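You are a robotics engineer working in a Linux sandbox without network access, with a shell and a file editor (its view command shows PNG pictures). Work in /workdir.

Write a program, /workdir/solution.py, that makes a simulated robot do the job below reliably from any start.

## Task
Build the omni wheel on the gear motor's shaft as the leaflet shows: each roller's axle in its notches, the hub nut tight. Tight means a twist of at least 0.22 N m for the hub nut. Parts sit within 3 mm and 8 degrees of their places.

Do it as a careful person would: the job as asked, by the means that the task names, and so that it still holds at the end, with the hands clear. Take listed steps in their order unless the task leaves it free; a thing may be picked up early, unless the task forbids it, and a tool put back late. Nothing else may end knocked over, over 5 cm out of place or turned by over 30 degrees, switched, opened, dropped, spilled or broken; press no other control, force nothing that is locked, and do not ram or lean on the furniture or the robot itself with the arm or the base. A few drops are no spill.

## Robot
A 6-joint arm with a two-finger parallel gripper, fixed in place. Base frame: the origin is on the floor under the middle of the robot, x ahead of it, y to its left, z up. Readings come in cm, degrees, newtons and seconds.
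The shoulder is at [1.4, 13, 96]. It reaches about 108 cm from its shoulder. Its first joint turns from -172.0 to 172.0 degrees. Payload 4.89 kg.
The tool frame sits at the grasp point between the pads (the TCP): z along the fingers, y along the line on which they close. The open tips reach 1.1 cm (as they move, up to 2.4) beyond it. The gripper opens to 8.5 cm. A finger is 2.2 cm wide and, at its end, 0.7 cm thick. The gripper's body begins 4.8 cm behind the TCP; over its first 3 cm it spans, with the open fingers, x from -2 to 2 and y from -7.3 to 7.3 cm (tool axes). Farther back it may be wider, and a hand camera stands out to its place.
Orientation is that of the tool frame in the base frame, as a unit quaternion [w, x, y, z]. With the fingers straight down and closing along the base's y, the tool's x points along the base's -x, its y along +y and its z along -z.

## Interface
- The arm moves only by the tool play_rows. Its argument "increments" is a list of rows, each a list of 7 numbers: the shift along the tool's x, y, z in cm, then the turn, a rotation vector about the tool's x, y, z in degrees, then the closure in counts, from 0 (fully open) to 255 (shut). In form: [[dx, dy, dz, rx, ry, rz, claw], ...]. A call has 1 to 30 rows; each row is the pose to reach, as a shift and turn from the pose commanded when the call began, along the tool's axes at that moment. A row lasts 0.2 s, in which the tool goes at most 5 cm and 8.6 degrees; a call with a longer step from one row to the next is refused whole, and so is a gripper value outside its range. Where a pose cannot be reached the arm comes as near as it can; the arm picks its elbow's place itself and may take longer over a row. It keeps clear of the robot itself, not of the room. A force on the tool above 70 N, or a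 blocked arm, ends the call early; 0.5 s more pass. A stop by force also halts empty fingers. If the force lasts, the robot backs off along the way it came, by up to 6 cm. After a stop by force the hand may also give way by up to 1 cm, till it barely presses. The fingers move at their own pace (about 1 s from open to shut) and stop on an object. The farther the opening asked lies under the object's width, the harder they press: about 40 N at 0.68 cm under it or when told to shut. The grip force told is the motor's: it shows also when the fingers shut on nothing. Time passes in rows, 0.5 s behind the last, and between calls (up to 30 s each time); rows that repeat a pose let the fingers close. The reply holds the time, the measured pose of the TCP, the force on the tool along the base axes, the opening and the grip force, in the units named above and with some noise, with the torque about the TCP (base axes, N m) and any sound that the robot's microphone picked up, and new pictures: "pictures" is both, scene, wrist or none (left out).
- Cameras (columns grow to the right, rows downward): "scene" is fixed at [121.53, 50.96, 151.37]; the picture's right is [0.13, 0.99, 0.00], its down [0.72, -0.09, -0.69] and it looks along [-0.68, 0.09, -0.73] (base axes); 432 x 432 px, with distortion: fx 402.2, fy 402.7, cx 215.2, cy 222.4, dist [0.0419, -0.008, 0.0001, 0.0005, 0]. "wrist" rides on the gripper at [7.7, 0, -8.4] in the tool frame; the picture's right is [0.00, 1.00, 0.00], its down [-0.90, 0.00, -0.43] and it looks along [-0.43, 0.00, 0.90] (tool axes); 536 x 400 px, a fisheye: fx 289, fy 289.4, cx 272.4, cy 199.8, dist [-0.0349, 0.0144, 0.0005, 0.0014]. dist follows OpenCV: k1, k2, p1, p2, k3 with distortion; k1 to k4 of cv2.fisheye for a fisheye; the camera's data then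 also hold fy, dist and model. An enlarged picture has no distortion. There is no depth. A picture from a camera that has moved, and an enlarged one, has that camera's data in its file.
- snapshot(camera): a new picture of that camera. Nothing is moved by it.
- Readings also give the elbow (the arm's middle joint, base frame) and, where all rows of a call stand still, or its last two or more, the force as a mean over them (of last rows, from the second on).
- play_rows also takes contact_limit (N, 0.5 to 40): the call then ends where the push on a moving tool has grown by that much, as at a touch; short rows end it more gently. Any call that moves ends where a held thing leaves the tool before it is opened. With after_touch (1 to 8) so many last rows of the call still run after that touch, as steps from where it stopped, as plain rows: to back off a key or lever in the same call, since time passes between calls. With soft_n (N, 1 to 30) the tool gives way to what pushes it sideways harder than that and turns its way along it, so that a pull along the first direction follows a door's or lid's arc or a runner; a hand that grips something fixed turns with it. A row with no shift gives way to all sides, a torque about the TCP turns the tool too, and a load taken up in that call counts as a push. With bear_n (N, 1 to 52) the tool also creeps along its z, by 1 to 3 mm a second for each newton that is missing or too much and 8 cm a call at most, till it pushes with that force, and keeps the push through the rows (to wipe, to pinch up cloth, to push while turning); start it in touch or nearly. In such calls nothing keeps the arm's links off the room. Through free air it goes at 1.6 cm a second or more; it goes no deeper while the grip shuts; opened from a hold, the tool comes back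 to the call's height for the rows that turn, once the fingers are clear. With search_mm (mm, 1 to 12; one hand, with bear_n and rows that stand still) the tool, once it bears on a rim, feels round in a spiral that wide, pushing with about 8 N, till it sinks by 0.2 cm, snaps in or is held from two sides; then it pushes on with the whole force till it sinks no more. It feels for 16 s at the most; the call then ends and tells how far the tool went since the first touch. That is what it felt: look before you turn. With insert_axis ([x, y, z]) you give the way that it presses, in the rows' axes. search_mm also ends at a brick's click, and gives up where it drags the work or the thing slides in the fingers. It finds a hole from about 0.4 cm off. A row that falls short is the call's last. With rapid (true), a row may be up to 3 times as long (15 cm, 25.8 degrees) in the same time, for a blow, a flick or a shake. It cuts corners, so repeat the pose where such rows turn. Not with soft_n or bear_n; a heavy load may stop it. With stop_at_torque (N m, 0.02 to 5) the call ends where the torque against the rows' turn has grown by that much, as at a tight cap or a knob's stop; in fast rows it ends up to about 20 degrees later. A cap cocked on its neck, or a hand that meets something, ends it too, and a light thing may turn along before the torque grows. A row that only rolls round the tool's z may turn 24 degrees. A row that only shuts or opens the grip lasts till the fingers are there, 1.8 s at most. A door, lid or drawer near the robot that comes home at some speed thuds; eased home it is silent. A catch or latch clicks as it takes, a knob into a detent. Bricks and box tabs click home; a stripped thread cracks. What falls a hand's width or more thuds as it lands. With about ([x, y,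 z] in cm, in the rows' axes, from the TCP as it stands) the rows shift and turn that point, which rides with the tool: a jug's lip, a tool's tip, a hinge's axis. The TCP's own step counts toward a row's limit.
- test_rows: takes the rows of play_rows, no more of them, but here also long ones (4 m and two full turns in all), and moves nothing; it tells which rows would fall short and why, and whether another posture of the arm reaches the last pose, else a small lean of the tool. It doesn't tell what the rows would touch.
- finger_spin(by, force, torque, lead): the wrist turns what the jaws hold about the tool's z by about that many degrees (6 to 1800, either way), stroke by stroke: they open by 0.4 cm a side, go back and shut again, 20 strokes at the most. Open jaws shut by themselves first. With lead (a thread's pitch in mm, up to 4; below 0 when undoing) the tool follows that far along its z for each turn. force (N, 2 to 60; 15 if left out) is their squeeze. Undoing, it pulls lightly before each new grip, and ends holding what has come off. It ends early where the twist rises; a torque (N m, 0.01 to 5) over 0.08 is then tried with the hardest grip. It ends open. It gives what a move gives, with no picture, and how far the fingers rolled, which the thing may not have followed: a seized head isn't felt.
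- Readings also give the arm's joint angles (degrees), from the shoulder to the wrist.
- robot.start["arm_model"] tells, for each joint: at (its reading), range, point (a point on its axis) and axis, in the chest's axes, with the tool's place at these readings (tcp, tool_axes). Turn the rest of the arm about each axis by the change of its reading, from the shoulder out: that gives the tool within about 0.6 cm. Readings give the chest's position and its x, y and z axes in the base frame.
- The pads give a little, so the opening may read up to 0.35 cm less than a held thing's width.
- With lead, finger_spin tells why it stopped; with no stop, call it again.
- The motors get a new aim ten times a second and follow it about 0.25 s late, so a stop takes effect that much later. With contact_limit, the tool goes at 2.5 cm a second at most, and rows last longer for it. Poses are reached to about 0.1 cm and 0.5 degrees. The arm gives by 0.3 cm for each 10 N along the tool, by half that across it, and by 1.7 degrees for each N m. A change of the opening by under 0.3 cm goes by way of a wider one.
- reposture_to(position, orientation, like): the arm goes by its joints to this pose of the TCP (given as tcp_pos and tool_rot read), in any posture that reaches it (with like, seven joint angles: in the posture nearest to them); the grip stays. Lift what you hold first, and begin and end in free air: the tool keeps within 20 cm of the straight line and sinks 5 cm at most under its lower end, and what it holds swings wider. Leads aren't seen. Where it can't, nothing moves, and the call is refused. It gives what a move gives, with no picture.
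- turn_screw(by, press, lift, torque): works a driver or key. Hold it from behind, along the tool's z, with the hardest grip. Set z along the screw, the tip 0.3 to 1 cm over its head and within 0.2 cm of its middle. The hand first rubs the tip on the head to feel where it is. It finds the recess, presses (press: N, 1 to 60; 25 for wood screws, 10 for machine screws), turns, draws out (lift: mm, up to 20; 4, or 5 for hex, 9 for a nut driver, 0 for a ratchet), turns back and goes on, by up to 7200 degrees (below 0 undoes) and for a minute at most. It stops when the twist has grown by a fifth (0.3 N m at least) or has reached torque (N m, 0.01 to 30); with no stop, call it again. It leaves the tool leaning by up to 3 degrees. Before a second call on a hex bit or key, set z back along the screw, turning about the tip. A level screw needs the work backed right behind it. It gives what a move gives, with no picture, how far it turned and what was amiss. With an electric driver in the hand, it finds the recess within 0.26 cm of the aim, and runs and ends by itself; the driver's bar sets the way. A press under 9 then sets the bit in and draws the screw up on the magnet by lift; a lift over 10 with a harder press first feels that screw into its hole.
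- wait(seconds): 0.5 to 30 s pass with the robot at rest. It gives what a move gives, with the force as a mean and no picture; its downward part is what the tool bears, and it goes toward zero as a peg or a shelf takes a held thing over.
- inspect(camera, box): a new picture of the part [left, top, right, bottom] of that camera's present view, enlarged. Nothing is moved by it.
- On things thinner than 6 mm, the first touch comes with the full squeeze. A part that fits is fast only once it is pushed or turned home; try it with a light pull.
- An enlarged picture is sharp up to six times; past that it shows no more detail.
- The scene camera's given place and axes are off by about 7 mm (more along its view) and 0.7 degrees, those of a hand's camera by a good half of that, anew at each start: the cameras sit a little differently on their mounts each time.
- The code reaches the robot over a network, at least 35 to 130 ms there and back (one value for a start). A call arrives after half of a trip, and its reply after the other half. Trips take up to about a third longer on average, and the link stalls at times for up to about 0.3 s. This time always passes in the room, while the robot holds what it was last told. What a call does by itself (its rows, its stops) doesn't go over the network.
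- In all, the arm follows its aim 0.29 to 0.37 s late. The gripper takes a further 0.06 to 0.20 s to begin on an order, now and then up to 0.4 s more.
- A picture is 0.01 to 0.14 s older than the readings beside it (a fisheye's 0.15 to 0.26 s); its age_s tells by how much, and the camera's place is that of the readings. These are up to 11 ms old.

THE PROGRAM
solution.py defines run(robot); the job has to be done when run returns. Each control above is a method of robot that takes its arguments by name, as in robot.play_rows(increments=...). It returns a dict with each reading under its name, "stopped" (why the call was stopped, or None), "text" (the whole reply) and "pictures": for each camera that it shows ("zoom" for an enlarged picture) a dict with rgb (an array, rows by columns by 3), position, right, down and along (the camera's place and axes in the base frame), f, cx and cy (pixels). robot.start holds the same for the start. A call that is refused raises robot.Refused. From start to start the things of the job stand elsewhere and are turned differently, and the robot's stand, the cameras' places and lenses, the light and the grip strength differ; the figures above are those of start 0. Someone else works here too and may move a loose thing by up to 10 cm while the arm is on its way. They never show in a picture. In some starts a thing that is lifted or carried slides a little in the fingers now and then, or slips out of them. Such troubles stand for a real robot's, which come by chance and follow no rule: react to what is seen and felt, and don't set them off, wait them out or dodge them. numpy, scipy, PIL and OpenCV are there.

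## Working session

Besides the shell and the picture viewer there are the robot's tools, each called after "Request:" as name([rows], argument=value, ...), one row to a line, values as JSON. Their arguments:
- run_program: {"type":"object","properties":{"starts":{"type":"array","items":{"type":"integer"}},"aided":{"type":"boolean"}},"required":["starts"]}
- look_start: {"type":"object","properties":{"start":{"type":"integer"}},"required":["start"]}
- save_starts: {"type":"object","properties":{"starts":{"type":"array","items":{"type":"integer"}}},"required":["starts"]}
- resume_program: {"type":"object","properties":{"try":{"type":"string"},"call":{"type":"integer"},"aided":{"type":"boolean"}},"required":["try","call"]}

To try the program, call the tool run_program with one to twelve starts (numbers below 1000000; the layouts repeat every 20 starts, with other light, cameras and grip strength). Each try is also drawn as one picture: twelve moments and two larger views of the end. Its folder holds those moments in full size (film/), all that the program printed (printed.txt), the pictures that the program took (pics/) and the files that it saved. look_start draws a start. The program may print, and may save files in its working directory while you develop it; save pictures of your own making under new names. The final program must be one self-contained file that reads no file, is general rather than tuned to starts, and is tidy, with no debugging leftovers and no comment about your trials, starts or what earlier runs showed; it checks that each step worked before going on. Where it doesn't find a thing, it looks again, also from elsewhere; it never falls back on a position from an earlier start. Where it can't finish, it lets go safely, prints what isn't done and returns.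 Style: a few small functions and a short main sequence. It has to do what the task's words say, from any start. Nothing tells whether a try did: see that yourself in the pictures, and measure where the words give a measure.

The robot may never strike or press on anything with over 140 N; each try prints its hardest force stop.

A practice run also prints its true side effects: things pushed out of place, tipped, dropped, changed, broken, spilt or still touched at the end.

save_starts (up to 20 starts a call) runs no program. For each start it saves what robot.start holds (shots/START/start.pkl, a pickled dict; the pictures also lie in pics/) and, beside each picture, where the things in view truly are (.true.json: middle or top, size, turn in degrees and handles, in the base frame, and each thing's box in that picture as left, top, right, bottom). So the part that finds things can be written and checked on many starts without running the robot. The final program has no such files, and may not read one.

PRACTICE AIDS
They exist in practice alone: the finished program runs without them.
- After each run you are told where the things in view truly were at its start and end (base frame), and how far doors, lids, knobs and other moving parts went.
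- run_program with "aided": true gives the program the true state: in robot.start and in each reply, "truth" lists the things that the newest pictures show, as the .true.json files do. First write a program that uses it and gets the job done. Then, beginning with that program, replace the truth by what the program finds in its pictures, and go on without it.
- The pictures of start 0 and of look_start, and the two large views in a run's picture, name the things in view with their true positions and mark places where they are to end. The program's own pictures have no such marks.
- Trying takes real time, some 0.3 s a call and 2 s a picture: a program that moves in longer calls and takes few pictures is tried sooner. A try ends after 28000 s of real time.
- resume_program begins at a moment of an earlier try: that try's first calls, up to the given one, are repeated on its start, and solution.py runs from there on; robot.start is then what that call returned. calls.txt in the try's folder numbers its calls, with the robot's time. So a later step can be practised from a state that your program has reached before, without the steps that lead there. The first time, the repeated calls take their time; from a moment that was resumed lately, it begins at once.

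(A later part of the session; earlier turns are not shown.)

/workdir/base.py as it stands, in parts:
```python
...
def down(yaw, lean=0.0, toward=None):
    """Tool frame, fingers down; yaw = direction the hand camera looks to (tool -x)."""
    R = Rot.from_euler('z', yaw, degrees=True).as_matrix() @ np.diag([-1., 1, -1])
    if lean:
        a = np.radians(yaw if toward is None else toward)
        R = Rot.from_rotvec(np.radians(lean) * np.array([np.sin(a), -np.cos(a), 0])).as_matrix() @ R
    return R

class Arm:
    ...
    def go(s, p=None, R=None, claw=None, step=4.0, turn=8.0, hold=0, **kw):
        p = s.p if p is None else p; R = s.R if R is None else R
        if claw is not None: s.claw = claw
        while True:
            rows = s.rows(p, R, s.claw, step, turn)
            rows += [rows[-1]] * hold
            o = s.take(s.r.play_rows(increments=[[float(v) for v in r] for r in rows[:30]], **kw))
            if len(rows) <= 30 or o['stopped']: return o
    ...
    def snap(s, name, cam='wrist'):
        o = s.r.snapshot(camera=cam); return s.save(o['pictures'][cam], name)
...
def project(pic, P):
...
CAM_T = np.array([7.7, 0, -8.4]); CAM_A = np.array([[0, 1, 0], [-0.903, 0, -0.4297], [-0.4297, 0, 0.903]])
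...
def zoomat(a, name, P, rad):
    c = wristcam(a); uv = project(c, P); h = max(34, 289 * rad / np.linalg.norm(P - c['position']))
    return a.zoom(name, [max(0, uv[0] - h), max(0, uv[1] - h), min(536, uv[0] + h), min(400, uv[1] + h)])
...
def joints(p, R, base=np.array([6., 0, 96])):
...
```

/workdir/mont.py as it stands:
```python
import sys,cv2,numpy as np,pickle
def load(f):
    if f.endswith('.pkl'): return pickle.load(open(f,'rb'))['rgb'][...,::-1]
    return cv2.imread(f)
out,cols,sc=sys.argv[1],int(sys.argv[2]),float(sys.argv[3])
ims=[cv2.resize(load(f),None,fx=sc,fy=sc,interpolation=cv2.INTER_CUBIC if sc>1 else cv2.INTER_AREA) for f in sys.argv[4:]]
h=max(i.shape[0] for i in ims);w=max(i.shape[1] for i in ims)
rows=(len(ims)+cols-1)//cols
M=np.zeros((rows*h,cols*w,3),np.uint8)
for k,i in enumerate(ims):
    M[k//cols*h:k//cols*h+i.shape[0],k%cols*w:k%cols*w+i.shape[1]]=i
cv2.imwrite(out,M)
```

View /workdir/v/a.png

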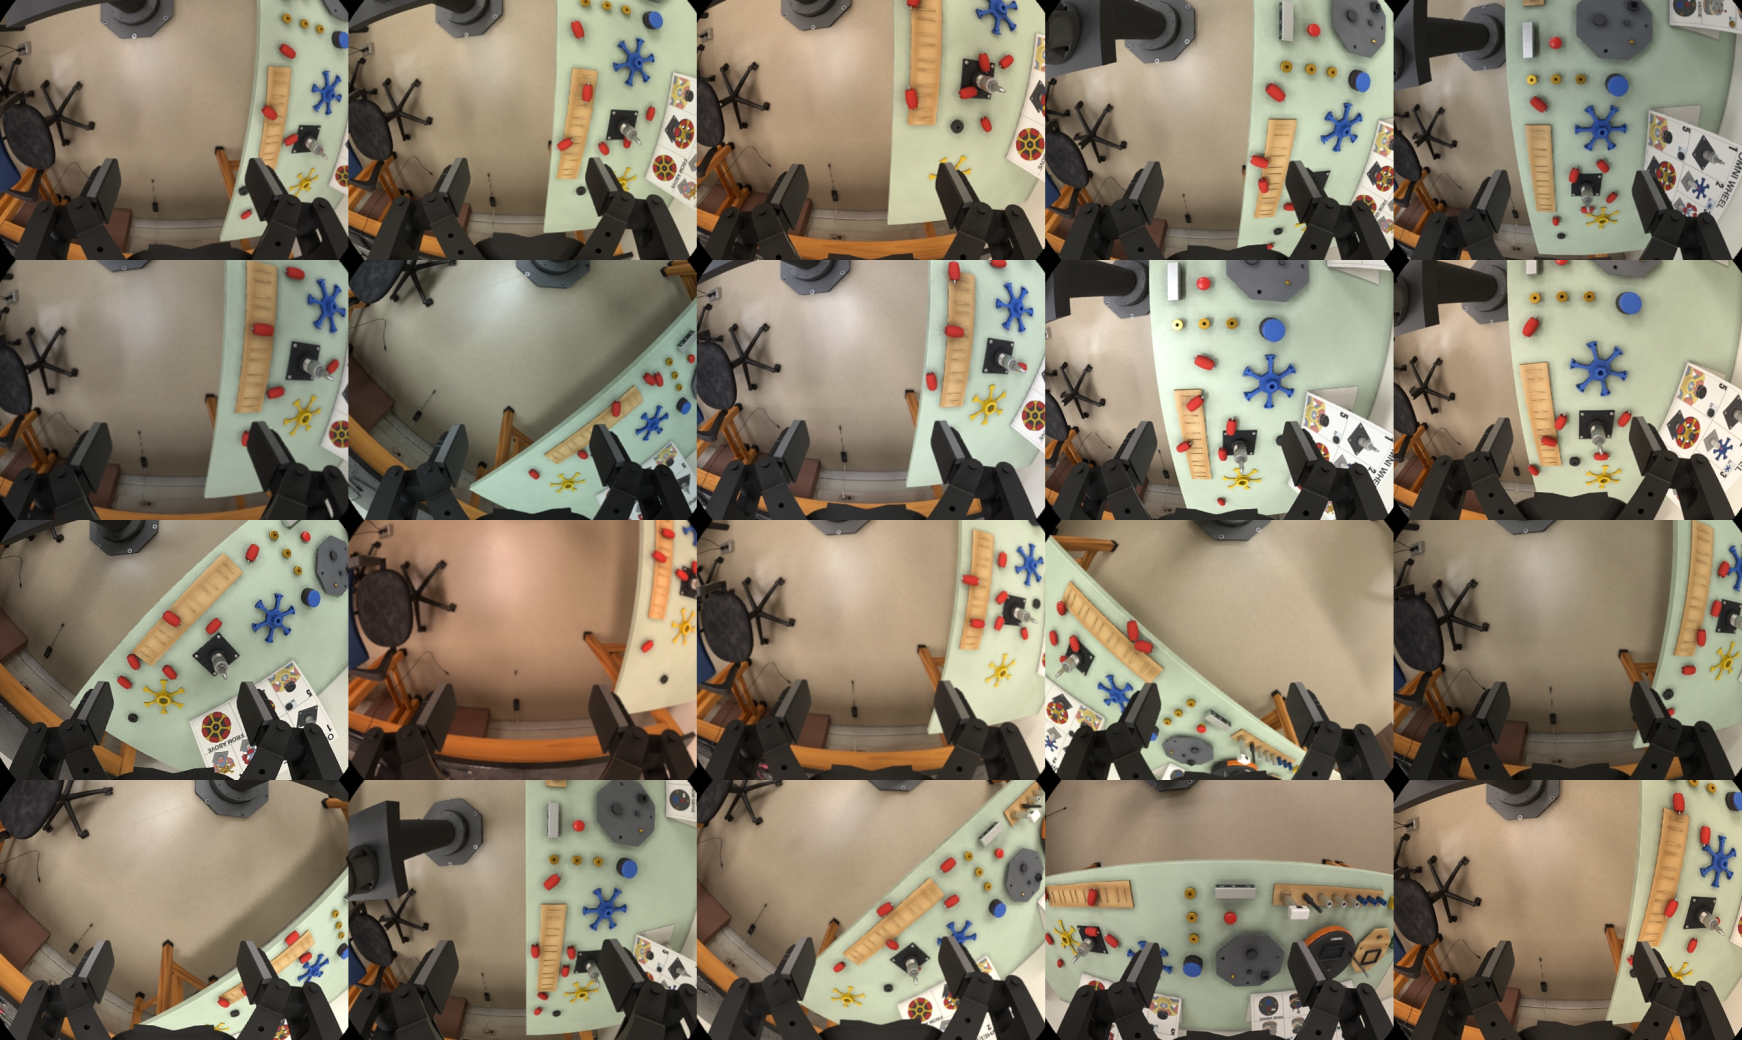

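```bash
cd /workdir; cat > e3.py <<'EOF'
def viewpose(P, R, alpha, dist):
    d = R @ np.array([-np.sin(np.radians(alpha)), 0, np.cos(np.radians(alpha))])
    return np.array(P) - d * dist - R @ CAM_T
def run(robot):
    a = Arm(robot)
    T = {}
    for t in robot.start['truth']: T.setdefault(t['name'], []).append(t)
    pickle.dump(T, open('truth.pk', 'wb'))
    def goto(p, R):
        q = joints(a.p, a.R)[3]; q2 = joints(p, R)[3]
        if abs(q2 - q) > 150:
            a.go(None, down(joints(a.p, a.R)[0] - (q + q2) / 2))
        return a.go(p, R, hold=2)
    def look(name, P, dyaw, lean, ldir, alpha, dist, rad):
        P = np.array(P, float); az = joints(P, down(0))[0]
        for extra in range(0, 50, 3):
            R = Rot.from_rotvec(np.radians(extra) * np.array([np.sin(np.radians(az)), -np.cos(np.radians(az)), 0])).as_matrix() @ down(az + dyaw, lean, az + ldir)
            p = viewpose(P, R, alpha, dist)
            while p[2] < 89: dist += .5; p = viewpose(P, R, alpha, dist)
            if joints(p, R)[1] < 80.5: break
        o = goto(p, R)
        print(name, extra, dist, p.round(2), (a.p - p).round(2), o['stopped'])
        zoomat(a, name, P, rad)
    H = np.array(T['notched hub'][0]['centre']); C = np.array(T['hub cover'][0]['centre'])
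    for k, f in enumerate((0.0, 0.5, 1.0)):
        P = H + (C - H) * f; az = joints(P, down(0))[0]
        v = P[:2] - [6, 0]; r = np.linalg.norm(v)
        p = np.array([*([6, 0] + v / r * min(r - 8, 78)), 110])
        goto(p, down(az)); pic = a.snap('survey%d' % k)
    for k in range(3):
        o = robot.snapshot(camera='wrist'); w = o['pictures']['wrist']; print(w['position'], w['along'], w['right'])
        o = robot.wait(seconds=0.5); print(o['tcp_pos'], o['tool_rot'])
    # motor guess: darkest 10 cm patch between hub and cover
    pic = pickle.load(open('survey1.pkl', 'rb')); mid = (H + C) / 2
    g = np.arange(-20, 20, .25); X, Y = np.meshgrid(g + mid[0], g + mid[1])
    uv = project(pic, np.dstack([X, Y, X * 0 + 74.6])).astype(np.float32)
    im = cv2.remap(pic['rgb'], uv[..., 0], uv[..., 1], 1, borderValue=(255, 255, 255)).max(2)
    s = cv2.blur((im < 65).astype(np.float32), (40, 40)); s[np.hypot(X - mid[0], Y - mid[1]) > 12] = 0
    i = np.unravel_index(s.argmax(), s.shape); M = np.array([X[i], Y[i], 74.6]); print('motor', M)
    look('motor0', M + [0, 0, 4], 0, -15, 0, 10, 22, 9); zoomat(a, 'shaft0', M + [0, 0, 9], 3)
    look('motor1', M + [0, 0, 4], 60, 15, 60, 20, 22, 9); zoomat(a, 'shaft1', M + [0, 0, 9], 3)
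    look('hub0', H, 0, 0, 0, 15, 22, 8.5)
    look('hub1', H, 90, 0, 0, 15, 22, 8.5)
    look('hub2', H, 160, 15, 0, 15, 22, 8.5)
    look('hub3', H, 30, 25, 30, 20, 22, 8.5)
    look('hub4', H, -90, 20, 90, 15, 22, 8.5)
    look('hub5', H, -160, 0, 0, 15, 22, 8.5)
    look('hub6', H, -30, 20, -90, 15, 28, 8.5)
    look('cover0', C, 0, 10, 0, 15, 22, 8.5)
    look('cover1', C, 90, 10, 0, 15, 22, 8.5)
    look('cover2', C, 160, 10, 0, 15, 22, 8.5)
    N = np.array(T['hub nut'][0]['centre'])
    look('nut0', N, 0, 0, 0, 15, 20, 3); look('nut1', N, 90, 0, 0, 20, 20, 3)
    for k, r in enumerate(T['roller'][:3]):
        look('roller%d_0' % k, r['centre'], 0, 0, 0, 15, 20, 4.5); look('roller%d_1' % k, r['centre'], 90, 10, 90, 20, 20, 4.5)
EOF
cat base.py e3.py > solution.py
```

```text
(no output)
```

Request:
run_program(starts=[0,11,6,13], aided=true)

```text
start 0: the program ran to its end; ended at 83 s after 55 calls; force stops 0; side effects: none; picture: runs/004_start0/film.png
truly, at the start (base frame, cm): notched hub middle [37.0, 71.1, 75.5], turned -128.0 degrees; hub cover middle [72.7, 74.7, 74.9], turned -103.0 degrees; roller middle [52.5, 59.0, 75.3], turned -148.0 degrees; roller middle [43.8, 48.7, 76.1], turned -30.0 degrees; roller middle [27.2, 52.4, 75.3], turned -21.0 degrees; roller middle [75.6, 62.0, 75.3], turned -54.0 degrees; roller middle [56.6, 74.0, 75.3], turned -42.0 degrees; roller middle [85.2, 51.3, 75.3], turned 52.0 degrees; hub nut middle [72.1, 47.1, 74.8], turned -109.0 degrees
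truly, at the end (base frame, cm): notched hub middle [37.0, 71.1, 75.5], turned -128.0 degrees; hub cover middle [72.7, 74.7, 74.9], turned -103.0 degrees; roller middle [52.5, 59.0, 75.3], turned -148.0 degrees; roller middle [43.8, 48.7, 76.1], turned -30.0 degrees; roller middle [27.2, 52.4, 75.3], turned -21.0 degrees; roller middle [75.6, 62.0, 75.3], turned -54.0 degrees; roller middle [56.6, 74.0, 75.3], turned -42.0 degrees; roller middle [85.2, 51.3, 75.3], turned 52.0 degrees; hub nut middle [72.1, 47.1, 74.8], turned -109.0 degrees; thumb nut middle [18.5, 51.8, 74.8], turned -90.0 degrees; thumb nut middle [18.5, 57.8, 74.8], turned -90.0 degrees; thumb nut middle [18.5, 63.8, 74.8], turned -90.0 degrees; roller board middle [49.6, 52.2, 74.5], turned 4.0 degrees; stereo camera middle [8.5, 51.3, 75.3], turned 0.0 degrees; stop cap middle [9.5, 57.8, 75.2], turned 0.0 degrees; laser scanner middle [19.5, 72.8, 75.9], turned 0.0 degrees
[ 52.02  53.27 118.38] [ 0.3259  0.2794 -0.9032] [-0.6487  0.761   0.0014]
[57.86, 58.23, 109.96] [0.0, -0.345, 0.938, 0.0]
[ 52.01  53.28 118.39] [ 0.3259  0.2795 -0.9031] [-0.6488  0.761   0.0014]
[57.86, 58.23, 109.96] [0.0, -0.345, 0.938, 0.0]
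[ 52.01  53.28 118.39] [ 0.3259  0.2795 -0.9031] [-0.6487  0.761   0.0014]
[57.86, 58.23, 109.96] [0.0, -0.345, 0.938, 0.0]
motor [52.35 66.65 74.6 ]
motor0 12 22 [55.54 69.92 91.64] [-0.09 -0.06 -0.05] None
motor1 0 22 [53.16 63.75 90.5 ] [ 0.03 -0.07 -0.06] None
hub0 0 23.0 [37.96 72.56 89.32] [ 0.09  0.23 -0.02] None
hub1 0 23.0 [35.54 72.06 89.32] [-0.08 -0.04  0.08] None
hub2 0 24.0 [33.72 67.06 89.42] [-0.1  -0.11  0.01] None
hub3 0 25.5 [36.54 63.61 89.17] [0.08 0.02 0.08] None
hub4 0 24.5 [42.42 67.51 89.38] [ 0.04  0.04 -0.08] None
hub5 0 23.0 [36.59 69.4  89.32] [-0.02  0.04  0.04] None
hub6 0 28 [32.08 74.83 93.1 ] [-0.03 -0.09  0.07] None
cover0 9 24.0 [70.11 72.49 89.36] [ 0.23  0.03 -0.14] None
cover1 6 24.0 [68.64 73.18 89.11] [-0.15  0.07 -0.03] None
cover2 6 24.5 [68.27 71.52 89.22] [-0.09 -0.07 -0.01] None
nut0 0 23.5 [73.55 47.81 89.1 ] [ 0.05  0.07 -0.04] None
nut1 0 24.5 [72.4  46.49 89.42] [-0.03 -0.04  0.07] None
roller0_0 0 23.0 [53.81 60.16 89.12] [-0.1  -0.14 -0.07] None
roller0_1 0 24.0 [54.46 56.78 89.15] [-0.03  0.11  0.04] None
roller1_0 0 22.5 [45.25 49.9  89.43] [ 0.06 -0.19  0.02] None
roller1_1 0 23.0 [45.37 46.81 89.08] [ 0.04  0.13 -0.06] None
roller2_0 0 23.0 [28.22 53.82 89.12] [ 0.01 -0.1  -0.03] None
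roller2_1 0 24.0 [29.6  50.67 89.15] [-0.    0.06 -0.02] None

start 11: the program ran to its end; ended at 89 s after 55 calls; force stops 0; side effects: none; picture: runs/004_start11/film.png
truly, at the start (base frame, cm): notched hub middle [32.4, 62.7, 75.5], turned 92.0 degrees; hub cover middle [68.8, 63.1, 74.9], turned -64.0 degrees; roller middle [25.0, 45.9, 75.3], turned -74.0 degrees; roller middle [40.0, 47.5, 76.1], turned 0.0 degrees; roller middle [47.4, 62.1, 75.8], turned -93.0 degrees; roller middle [51.3, 55.3, 75.5], turned -15.0 degrees; roller middle [76.1, 45.5, 75.3], turned 43.0 degrees; roller middle [48.1, 44.2, 76.1], turned 167.0 degrees; hub nut middle [90.1, 60.3, 74.8], turned 158.0 degrees
truly, at the end (base frame, cm): notched hub middle [32.4, 62.7, 75.5], turned 92.0 degrees; hub cover middle [68.8, 63.1, 74.9], turned -64.0 degrees; roller middle [25.0, 45.9, 75.3], turned -74.0 degrees; roller middle [40.0, 47.5, 76.1], turned 0.0 degrees; roller middle [47.4, 62.1, 75.8], turned -93.0 degrees; roller middle [51.3, 55.3, 75.5], turned -15.0 degrees; roller middle [76.1, 45.5, 75.3], turned 43.0 degrees; roller middle [48.1, 44.2, 76.1], turned 167.0 degrees; hub nut middle [90.1, 60.3, 74.8], turned 158.0 degrees; roller board middle [49.0, 47.5, 74.5], turned 0.0 degrees; leaflet middle [43.9, 90.3, 87.3], turned 18.0 degrees; laser scanner middle [19.5, 67.8, 75.9], turned 0.0 degrees; thumb nut middle [18.5, 58.8, 74.8], turned -90.0 degrees; thumb nut middle [18.5, 52.8, 74.8], turned -90.0 degrees; thumb nut middle [18.5, 46.8, 74.8], turned -90.0 degrees; stop cap middle [9.5, 52.8, 75.2], turned 0.0 degrees
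[ 54.63  50.43 118.45] [ 0.3518  0.26   -0.8992] [-5.935e-01  8.048e-01  5.000e-04]
[60.84, 55.0, 110.11] [0.003, -0.313, 0.95, 0.001]
[ 54.62  50.43 118.45] [ 0.3518  0.2601 -0.8992] [-5.935e-01  8.048e-01  6.000e-04]
[60.84, 55.0, 110.11] [0.003, -0.313, 0.95, 0.001]
[ 54.62  50.43 118.45] [ 0.3518  0.2601 -0.8992] [-5.935e-01  8.048e-01  6.000e-04]
[60.84, 55.0, 110.11] [0.003, -0.313, 0.95, 0.001]
motor [53.1 61.4 74.6]
motor0 6 22 [57.45 65.39 91.1 ] [-0.15 -0.26  0.05] None
motor1 0 22 [53.75 58.46 90.5 ] [ 0.1   0.31 -0.  ] None
hub0 0 23.0 [33.38 64.15 89.32] [-0.08 -0.1  -0.01] None
hub1 0 23.0 [30.95 63.68 89.32] [0.32 0.11 0.14] None
hub2 0 24.0 [29.07 58.7  89.42] [0.05 0.04 0.12] None
hub3 0 25.5 [31.85 55.22 89.17] [-0.11 -0.09 -0.1 ] None
hub4 0 24.5 [37.77 59.05 89.38] [ 0.07  0.12 -0.02] None
hub5 0 23.0 [31.97 61.01 89.32] [-0.06 -0.11  0.03] None
hub6 0 28 [27.52 66.49 93.1 ] [-0.03 -0.01 -0.1 ] None
cover0 0 23.5 [68.08 62.57 89.26] [ 0.26 -0.05 -0.24] None
cover1 0 24.0 [65.85 62.77 89.46] [-0.19 -0.06  0.07] None
cover2 0 24.0 [65.33 61.16 89.21] [-0.03 -0.02  0.01] None
nut0 24 24.5 [85.72 57.95 89.3 ] [0.01 0.23 0.08] None
nut1 21 25.5 [85.67 56.76 89.33] [ 0.09 -0.17 -0.03] None
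roller0_0 0 23.0 [26.08 47.27 89.12] [-0.08 -0.2  -0.09] None
roller0_1 0 24.0 [27.33 44.07 89.15] [0.01 0.23 0.14] None
roller1_0 0 22.5 [41.41 48.73 89.43] [ 0.04  0.1  -0.03] None
roller1_1 0 23.0 [41.62 45.65 89.08] [-0.13  0.   -0.05] None
roller2_0 0 22.5 [48.7  63.45 89.13] [0.13 0.14 0.01] None
roller2_1 0 23.5 [49.35 60.22 89.22] [-0.11 -0.35  0.07] None

start 6: the program ran to its end; ended at 87 s after 55 calls; force stops 0; side effects: none; picture: runs/004_start6/film.png
truly, at the start (base frame, cm): notched hub middle [69.1, 28.5, 75.5], turned 86.0 degrees; hub cover middle [97.2, 0.6, 74.9], turned -177.0 degrees; roller middle [52.0, 23.9, 75.3], turned -49.0 degrees; roller middle [76.6, 10.3, 75.9], turned -60.0 degrees; roller middle [52.1, 19.9, 75.3], turned -29.0 degrees; roller middle [61.1, 9.7, 76.2], turned -81.0 degrees; roller middle [79.4, 2.8, 75.5], turned 134.0 degrees; roller middle [88.9, -13.2, 75.3], turned -57.0 degrees; hub nut middle [91.5, 15.5, 74.8], turned 102.0 degrees
truly, at the end (base frame, cm): notched hub middle [69.1, 28.5, 75.5], turned 86.0 degrees; hub cover middle [97.2, 0.6, 74.9], turned -177.0 degrees; roller middle [52.0, 23.9, 75.3], turned -49.0 degrees; roller middle [76.6, 10.3, 75.9], turned -60.0 degrees; roller middle [52.1, 19.9, 75.3], turned -29.0 degrees; roller middle [61.1, 9.7, 76.2], turned -81.0 degrees; roller middle [79.4, 2.8, 75.5], turned 134.0 degrees; hub nut middle [91.5, 15.5, 74.8], turned 102.0 degrees; thumb nut middle [46.2, 27.1, 74.8], turned -135.0 degrees; thumb nut middle [50.4, 31.3, 74.8], turned -135.0 degrees; thumb nut middle [54.7, 35.6, 74.8], turned -135.0 degrees; roller board middle [69.5, 5.1, 74.5], turned -45.0 degrees; stereo camera middle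 [38.7, 33.8, 75.3], turned -45.0 degrees; stop cap middle [44.0, 37.7, 75.2], turned -45.0 degrees; laser scanner middle [61.7, 41.2, 75.9], turned -45.0 degrees; camera mast middle [31.2, 42.8, 79.9], turned -45.0 degrees
[ 76.06   2.02 118.45] [ 0.4339 -0.0604 -0.8989] [ 1.365e-01  9.906e-01 -7.000e-04]
[83.75, 0.99, 110.09] [0.004, 0.068, 0.998, -0.001]
[ 76.06   2.02 118.45] [ 0.4339 -0.0602 -0.8989] [ 1.364e-01  9.906e-01 -6.000e-04]
[83.75, 0.99, 110.09] [0.004, 0.068, 0.998, -0.001]
[ 76.06   2.03 118.45] [ 0.4339 -0.0602 -0.8989] [ 1.364e-01  9.906e-01 -6.000e-04]
[83.75, 0.99, 110.09] [0.004, 0.068, 0.998, -0.001]
motor [81.15 13.55 74.6 ]
motor0 3 22 [87.7  13.56 90.77] [ 0.43 -0.48 -0.19] None
motor1 0 22 [79.65 10.94 90.5 ] [-0.22 -0.01  0.1 ] None
hub0 0 23.0 [70.8  28.9  89.32] [-0.2   0.19  0.24] None
hub1 0 23.0 [68.7  30.2  89.32] [ 0.26 -0.12 -0.1 ] None
hub2 0 24.0 [63.94 27.82 89.42] [-0.02 -0.06 -0.09] None
hub3 0 25.5 [63.63 23.37 89.17] [-0.03  0.16  0.03] None
hub4 0 24.5 [70.58 22.17 89.38] [ 0.09 -0.08 -0.11] None
hub5 0 23.0 [67.64 27.54 89.32] [-0.17 -0.08  0.08] None
hub6 0 28 [68.08 34.59 93.1 ] [0.24 0.04 0.14] None
cover0 0 23.5 [96.32  0.72 89.26] [-0.18 -0.3  -0.12] None
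cover1 0 24.0 [94.87  2.43 89.46] [0.13 0.43 0.05] None
cover2 0 24.0 [93.37  1.66 89.21] [-0.08 -0.04 -0.06] None
nut0 0 23.5 [93.12 15.54 89.1 ] [-0.06  0.09 -0.1 ] None
nut1 0 24.5 [91.52 14.82 89.42] [0.03 0.01 0.28] None
roller0_0 0 23.0 [53.71 24.28 89.12] [ 0.02 -0.23  0.14] None
roller0_1 0 24.0 [52.64 21.01 89.15] [-0.07  0.19 -0.1 ] None
roller1_0 0 22.5 [78.47 10.22 89.23] [-0.04 -0.02 -0.13] None
roller1_1 0 23.5 [76.48  7.59 89.32] [-0.01 -0.11  0.21] None
roller2_0 0 23.0 [53.83 20.14 89.12] [0.04 0.11 0.1 ] None
roller2_1 0 24.0 [52.51 16.97 89.15] [ 0.09  0.06 -0.11] None

start 13: the program ran to its end; ended at 82 s after 55 calls; force stops 0; side effects: none; picture: runs/004_start13/film.png
truly, at the start (base frame, cm): notched hub middle [72.4, -38.2, 75.5], turned 93.0 degrees; hub cover middle [45.9, -73.4, 74.9], turned 50.0 degrees; roller middle [54.2, -47.9, 75.9], turned 93.0 degrees; roller middle [55.7, -24.6, 75.3], turned -18.0 degrees; roller middle [51.5, -26.8, 75.3], turned -90.0 degrees; roller middle [52.4, -58.6, 75.3], turned -98.0 degrees; roller middle [60.2, -54.9, 75.9], turned 158.0 degrees; roller middle [43.6, -49.9, 76.1], turned 49.0 degrees; hub nut middle [32.1, -69.1, 74.8], turned -20.0 degrees; thumb nut middle [73.0, -14.4, 74.8], turned 135.0 degrees; roller board middle [52.1, -35.8, 74.5], turned -135.0 degrees
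truly, at the end (base frame, cm): notched hub middle [72.4, -38.2, 75.5], turned 93.0 degrees; hub cover middle [45.9, -73.4, 74.9], turned 50.0 degrees; roller middle [54.2, -47.9, 75.9], turned 93.0 degrees; roller middle [55.7, -24.6, 75.3], turned -18.0 degrees; roller middle [51.5, -26.8, 75.3], turned -90.0 degrees; roller middle [52.4, -58.6, 75.3], turned -98.0 degrees; roller middle [60.2, -54.9, 75.9], turned 158.0 degrees; roller middle [43.6, -49.9, 76.1], turned 49.0 degrees; hub nut middle [32.1, -69.1, 74.8], turned -20.0 degrees; roller board middle [52.1, -35.8, 74.5], turned -135.0 degrees; thumb nut middle [73.0, -14.4, 74.8], turned 135.0 degrees; thumb nut middle [77.3, -18.6, 74.8], turned 135.0 degrees; thumb nut middle [81.5, -22.8, 74.8], turned 135.0 degrees; stereo camera middle [79.8, -6.9, 75.3], turned -135.0 degrees; laser scanner middle [87.2, -29.9, 75.9], turned -135.0 degrees; stop cap middle [83.7, -12.2, 75.2], turned -135.0 degrees
[ 39.54 -59.18 118.35] [ 0.1408 -0.4042 -0.9038] [ 9.439e-01  3.301e-01 -6.000e-04]
[42.07, -66.43, 109.88] [-0.001, 0.579, 0.816, 0.001]
[ 39.55 -59.18 118.34] [ 0.1408 -0.404  -0.9039] [ 9.439e-01  3.301e-01 -6.000e-04]
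[42.07, -66.43, 109.89] [-0.001, 0.579, 0.816, 0.001]
[ 39.54 -59.18 118.34] [ 0.1408 -0.4041 -0.9038] [ 9.439e-01  3.301e-01 -6.000e-04]
[42.07, -66.43, 109.88] [-0.001, 0.579, 0.816, 0.001]
motor [ 59.4 -48.8  74.6]
motor0 0 22 [ 63.71 -54.54  90.41] [ 0.44 -0.12  0.28] None
motor1 0 22 [ 56.41 -49.16  90.5 ] [-0.38 -0.08 -0.29] None
hub0 0 23.0 [ 73.74 -39.32  89.32] [-0.06 -0.09  0.  ] None
hub1 0 23.0 [ 73.52 -36.86  89.32] [ 0.01  0.14 -0.02] None
hub2 0 24.0 [ 68.76 -34.48  89.42] [0.14 0.01 0.06] None
hub3 0 25.5 [ 65.01 -36.9   89.17] [-0.12 -0.01 -0.16] None
hub4 0 24.5 [ 68.22 -43.18  89.38] [0.14 0.03 0.08] None
hub5 0 23.0 [ 70.76 -37.6   89.32] [-0.15 -0.04 -0.04] None
hub6 0 28 [ 76.66 -33.73  93.1 ] [0.1  0.02 0.01] None
cover0 0 23.5 [ 45.61 -72.56  89.26] [0.02 0.14 0.12] None
cover1 0 24.0 [ 46.46 -70.49  89.46] [-0.17 -0.1  -0.16] None
cover2 0 24.0 [ 45.08 -69.51  89.21] [0.01 0.12 0.04] None
nut0 0 23.5 [ 32.39 -70.69  89.1 ] [-0.13  0.1  -0.06] None
nut1 0 24.5 [ 31.43 -69.22  89.42] [ 0.09 -0.05  0.11] None
roller0_0 0 22.5 [ 55.24 -49.46  89.23] [ 0.09 -0.23  0.09] None
roller0_1 0 23.5 [ 51.95 -49.41  89.32] [0.05 0.12 0.01] None
roller1_0 0 23.0 [ 57.03 -25.73  89.12] [0.08 0.26 0.14] None
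roller1_1 0 24.0 [ 53.79 -26.86  89.15] [-0.14 -0.39 -0.24] None
roller2_0 0 23.0 [ 52.73 -28.04  89.12] [-0.06  0.07  0.02] None
roller2_1 0 24.0 [ 49.4  -28.88  89.15] [0.01 0.04 0.05] None
```

```bash
cd /workdir; python3 mont.py v/a.png 4 .75 runs/004_start{0,11,6,13}/shaft0.pkl runs/004_start{0,11,6,13}/motor0.pkl  runs/004_start{0,11,6,13}/survey1.pkl
```

```text
(no output)
```

View /workdir/v/a.png

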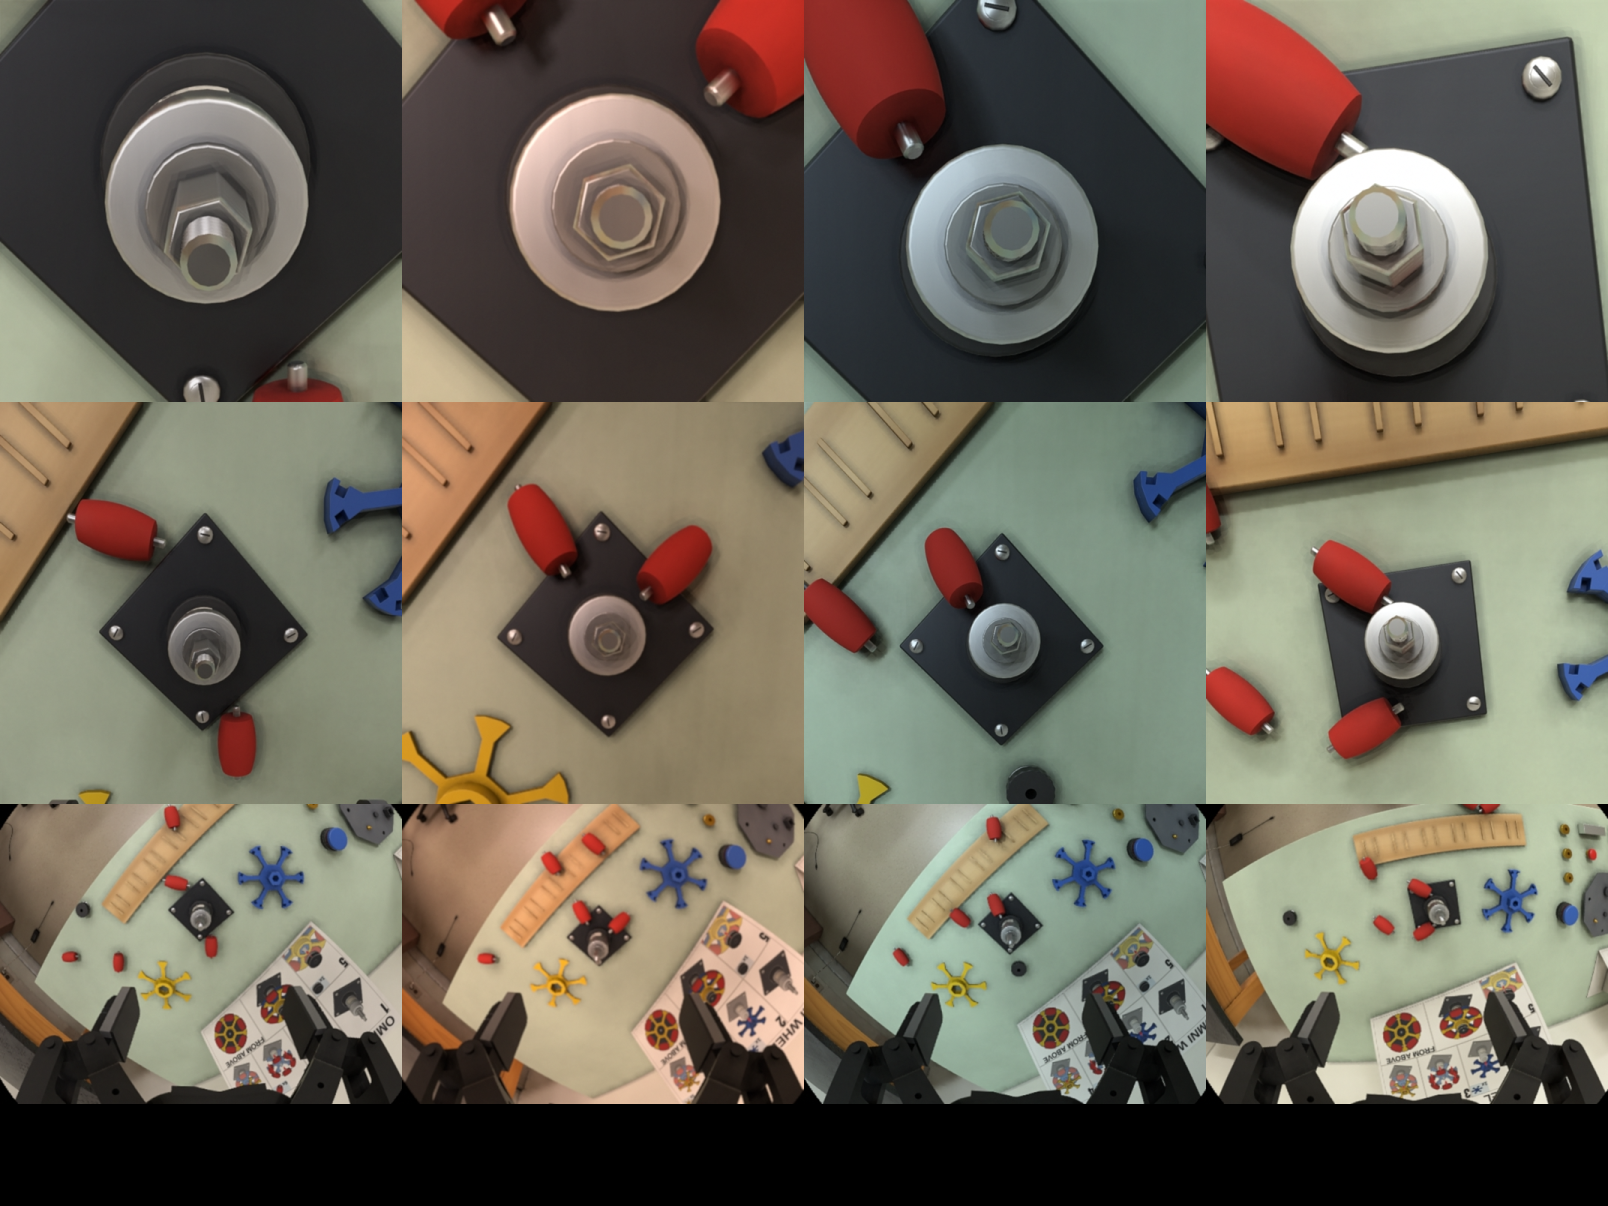

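```bash
cd /workdir; cat > col.py <<'EOF'
from base import *
import json
np.set_printoptions(precision=2,suppress=True,linewidth=200)
for cam in ('scene','wrist'):
  print(cam)
  for i in range(20):
    d=pickle.load(open(f'shots/{i}/start.pkl','rb')); pic=d['pictures'][cam]
    T=json.load(open(f'shots/{i}/pics/000_scene.true.json'))['things']
    im=pic['rgb'].astype(float)
    def patch(P,r=6):
        uv=project(pic,P); u,v=np.round(uv).astype(int)
        if not(r<=u<im.shape[1]-r and r<=v<im.shape[0]-r): return None
        return im[v-r:v+r+1,u-r:u+r+1].reshape(-1,3)
    H=np.array(T[0]['centre']); 
    ring=[patch(H+[9*np.cos(a),9*np.sin(a),-1.5],1) for a in np.arange(0,6.28,.2)]
    ring=[r for r in ring if r is not None]
    if len(ring)<8: continue
    tab=np.median(np.vstack(ring),0)
    out=f'{i:2d} tab {tab.astype(int)}'
    for name,key in (('notched hub',lambda c:c[:,2]),('hub cover',lambda c:-c[:,2]),('roller',lambda c:c[:,0]),('hub nut',None)):
        for t in T:
            if t['name']!=name: continue
            p=patch(t['centre'])
            if p is None: continue
            w=p/tab; c=w/(w.sum(1,keepdims=True)+1e-6)
            k=np.argsort(key(c) if key else -w.sum(1))[-15:]
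            out+=f' | {name[-5:]} {np.median(c[k],0)} {np.median(w[k].mean(1)):.2f}'; break
    print(out)
EOF
python3 col.py
```

```text
scene
 0 tab [156 164 140] | d hub [0.11 0.25 0.64] 0.26 | cover [0.59 0.41 0.  ] 0.32 | oller [0.69 0.17 0.14] 0.29 | b nut [0.35 0.33 0.31] 0.11
 1 tab [157 169 142] | d hub [0.14 0.26 0.59] 0.24 | cover [0.59 0.41 0.  ] 0.39 | oller [0.68 0.18 0.13] 0.25 | b nut [0.34 0.34 0.33] 0.19
 2 tab [153 155 131] | d hub [0.13 0.25 0.62] 0.35 | cover [0.6 0.4 0. ] 0.32 | oller [0.65 0.18 0.17] 0.54 | b nut [0.36 0.33 0.31] 0.17
 3 tab [144 150 130] | d hub [0.11 0.24 0.64] 0.28 | cover [0.59 0.41 0.  ] 0.28 | oller [0.76 0.16 0.08] 0.16 | b nut [0.35 0.29 0.31] 0.04
 4 tab [139 147 131] | d hub [0.11 0.25 0.64] 0.20 | cover [0.57 0.42 0.01] 0.38 | oller [0.66 0.18 0.16] 0.25 | b nut [0.33 0.34 0.33] 0.16
 5 tab [141 155 137] | d hub [0.   0.19 0.81] 0.17 | cover [0.58 0.41 0.  ] 0.18 | oller [0.68 0.17 0.15] 0.26 | b nut [0.28 0.32 0.36] 0.03
 6 tab [169 175 151] | d hub [0.08 0.23 0.69] 0.24 | cover [0.59 0.41 0.  ] 0.34 | oller [0.67 0.17 0.16] 0.38 | b nut [0.34 0.32 0.34] 0.18
 7 tab [157 150 128] | d hub [0.14 0.24 0.62] 0.30 | cover [0.6 0.4 0. ] 0.35 | oller [0.68 0.17 0.14] 0.36 | b nut [0.37 0.32 0.31] 0.14
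 8 tab [171 172 150] | d hub [0.16 0.26 0.58] 0.30 | cover [0.58 0.4  0.02] 0.38 | oller [0.64 0.18 0.18] 0.46 | b nut [0.35 0.33 0.31] 0.22
 9 tab [162 168 143] | d hub [0.12 0.24 0.64] 0.28 | cover [0.57 0.4  0.03] 0.40 | oller [0.65 0.17 0.17] 0.53 | b nut [0.35 0.32 0.34] 0.21
10 tab [135 148 129] | d hub [0.14 0.25 0.61] 0.39 | cover [0.58 0.41 0.01] 0.33 | oller [0.66 0.17 0.17] 0.55 | b nut [0.34 0.32 0.34] 0.18
11 tab [151 153 130] | d hub [0.07 0.23 0.7 ] 0.25 | cover [0.58 0.41 0.  ] 0.45 | oller [0.66 0.17 0.17] 0.51 | b nut [0.35 0.33 0.32] 0.19
12 tab [182 193 169] | d hub [0.12 0.24 0.64] 0.28 | cover [0.59 0.41 0.  ] 0.33 | oller [0.65 0.18 0.16] 0.25 | b nut [0.34 0.34 0.32] 0.13
13 tab [156 178 157] | d hub [0.09 0.24 0.66] 0.24 | cover [0.57 0.42 0.  ] 0.34 | oller [0.67 0.17 0.16] 0.35 | b nut [0.33 0.33 0.34] 0.25
14 tab [138 143 120] | d hub [0.11 0.25 0.63] 0.26 | cover [0.58 0.41 0.  ] 0.42 | oller [0.67 0.17 0.15] 0.33 | b nut [0.35 0.33 0.32] 0.18
15 tab [140 151 135] | d hub [0.1  0.25 0.64] 0.25 | cover [0.59 0.41 0.  ] 0.33 | oller [0.67 0.18 0.15] 0.36 | b nut [0.34 0.35 0.31] 0.14
16 tab [147 156 134] | d hub [0.12 0.25 0.62] 0.26 | cover [0.59 0.41 0.  ] 0.22 | oller [0.65 0.18 0.17] 0.56 | b nut [0.34 0.31 0.35] 0.17
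17 tab [158 159 134] | d hub [0.1  0.23 0.66] 0.25 | cover [0.58 0.41 0.01] 0.39 | oller [0.69 0.17 0.13] 0.25 | b nut [0.37 0.32 0.31] 0.12
18 tab [129 134 116] | d hub [0.08 0.23 0.69] 0.25 | cover [0.59 0.41 0.  ] 0.39 | oller [0.68 0.16 0.15] 0.41 | b nut [0.34 0.32 0.33] 0.12
19 tab [132 136 114] | d hub [0.09 0.24 0.67] 0.25 | cover [0.6 0.4 0. ] 0.28 | oller [0.68 0.16 0.16] 0.39 | b nut [0.37 0.31 0.25] 0.02
wrist
 0 tab [185 193 167] | d hub [0.11 0.24 0.65] 0.28 | cover [0.57 0.41 0.02] 0.35 | oller [0.64 0.18 0.18] 0.54 | b nut [0.34 0.32 0.35] 0.21
 1 tab [183 193 161] | d hub [0.07 0.23 0.7 ] 0.20 | cover [0.53 0.4  0.07] 0.56 | oller [0.65 0.18 0.17] 0.53 | b nut [0.34 0.32 0.34] 0.21
 2 tab [195 196 162] | d hub [0.07 0.23 0.7 ] 0.20 | cover [0.38 0.31 0.31] 0.20 | oller [0.67 0.17 0.16] 0.44 | b nut [0.36 0.31 0.33] 0.13
 3 tab [199 213 185] | d hub [0.08 0.24 0.68] 0.23 | cover [0.38 0.32 0.3 ] 0.14 | oller [0.65 0.18 0.17] 0.34 | b nut [0.34 0.33 0.33] 0.18
 4 tab [150 163 145] | d hub [0.06 0.21 0.73] 0.17 | cover [0.59 0.4  0.  ] 0.30 | oller [0.67 0.17 0.16] 0.42 | b nut [0.35 0.33 0.33] 0.20
 5 tab [152 166 149] | d hub [0.14 0.25 0.61] 0.38 | cover [0.55 0.4  0.05] 0.36 | oller [0.67 0.17 0.16] 0.43 | b nut [0.37 0.31 0.32] 0.17
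 6 tab [155 181 165] | d hub [0.11 0.25 0.64] 0.35 | cover [0.56 0.41 0.02] 0.39 | oller [0.68 0.16 0.16] 0.35 | b nut [0.33 0.33 0.34] 0.08
 7 tab [197 213 196] | d hub [0.09 0.24 0.67] 0.24 | cover [0.55 0.4  0.05] 0.41 | oller [0.65 0.18 0.17] 0.49 | b nut [0.35 0.32 0.34] 0.18
 8 tab [206 221 198] | d hub [0.04 0.21 0.75] 0.14 | cover [0.59 0.41 0.  ] 0.27 | oller [0.65 0.18 0.17] 0.45 | b nut [0.36 0.32 0.32] 0.25
 9 tab [198 203 172] | d hub [0.08 0.22 0.7 ] 0.16 | cover [0.59 0.41 0.  ] 0.29 | oller [0.66 0.18 0.17] 0.47 | b nut [0.35 0.32 0.33] 0.18
10 tab [170 183 160] | d hub [0.01 0.21 0.78] 0.16 | cover [0.58 0.41 0.02] 0.37 | oller [0.65 0.18 0.17] 0.50 | b nut [0.34 0.33 0.33] 0.14
11 tab [218 200 163] | cover [0.55 0.4  0.05] 0.44 | oller [0.66 0.18 0.16] 0.45 | b nut [0.36 0.32 0.33] 0.24
12 tab [226 229 198] | d hub [0.14 0.26 0.6 ] 0.37 | cover [0.54 0.41 0.06] 0.43 | oller [0.63 0.19 0.18] 0.51 | b nut [0.35 0.33 0.33] 0.23
13 tab [194 207 177] | d hub [0.11 0.25 0.64] 0.32 | oller [0.64 0.18 0.18] 0.56
14 tab [173 184 157] | cover [0.58 0.41 0.  ] 0.37 | oller [0.65 0.18 0.17] 0.50 | b nut [0.34 0.32 0.34] 0.18
15 tab [214 225 197] | d hub [0.13 0.25 0.62] 0.31 | cover [0.48 0.38 0.14] 0.62 | oller [0.35 0.31 0.34] 0.22 | b nut [0.34 0.32 0.33] 0.21
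16 tab [172 182 154] | d hub [0.1  0.24 0.66] 0.27 | cover [0.57 0.41 0.03] 0.39 | oller [0.66 0.17 0.17] 0.48 | b nut [0.35 0.33 0.32] 0.19
17 tab [194 202 172] | d hub [0.14 0.25 0.6 ] 0.39 | cover [0.57 0.41 0.02] 0.40 | oller [0.65 0.18 0.17] 0.51 | b nut [0.34 0.32 0.34] 0.22
18 tab [158 165 141] | d hub [0.34 0.31 0.35] 0.62 | cover [0.6 0.4 0. ] 0.32 | oller [0.65 0.18 0.18] 0.61
19 tab [199 197 163] | d hub [0.11 0.24 0.65] 0.24 | cover [0.54 0.4  0.05] 0.54 | oller [0.65 0.18 0.17] 0.55 | b nut [0.38 0.31 0.31] 0.18
```

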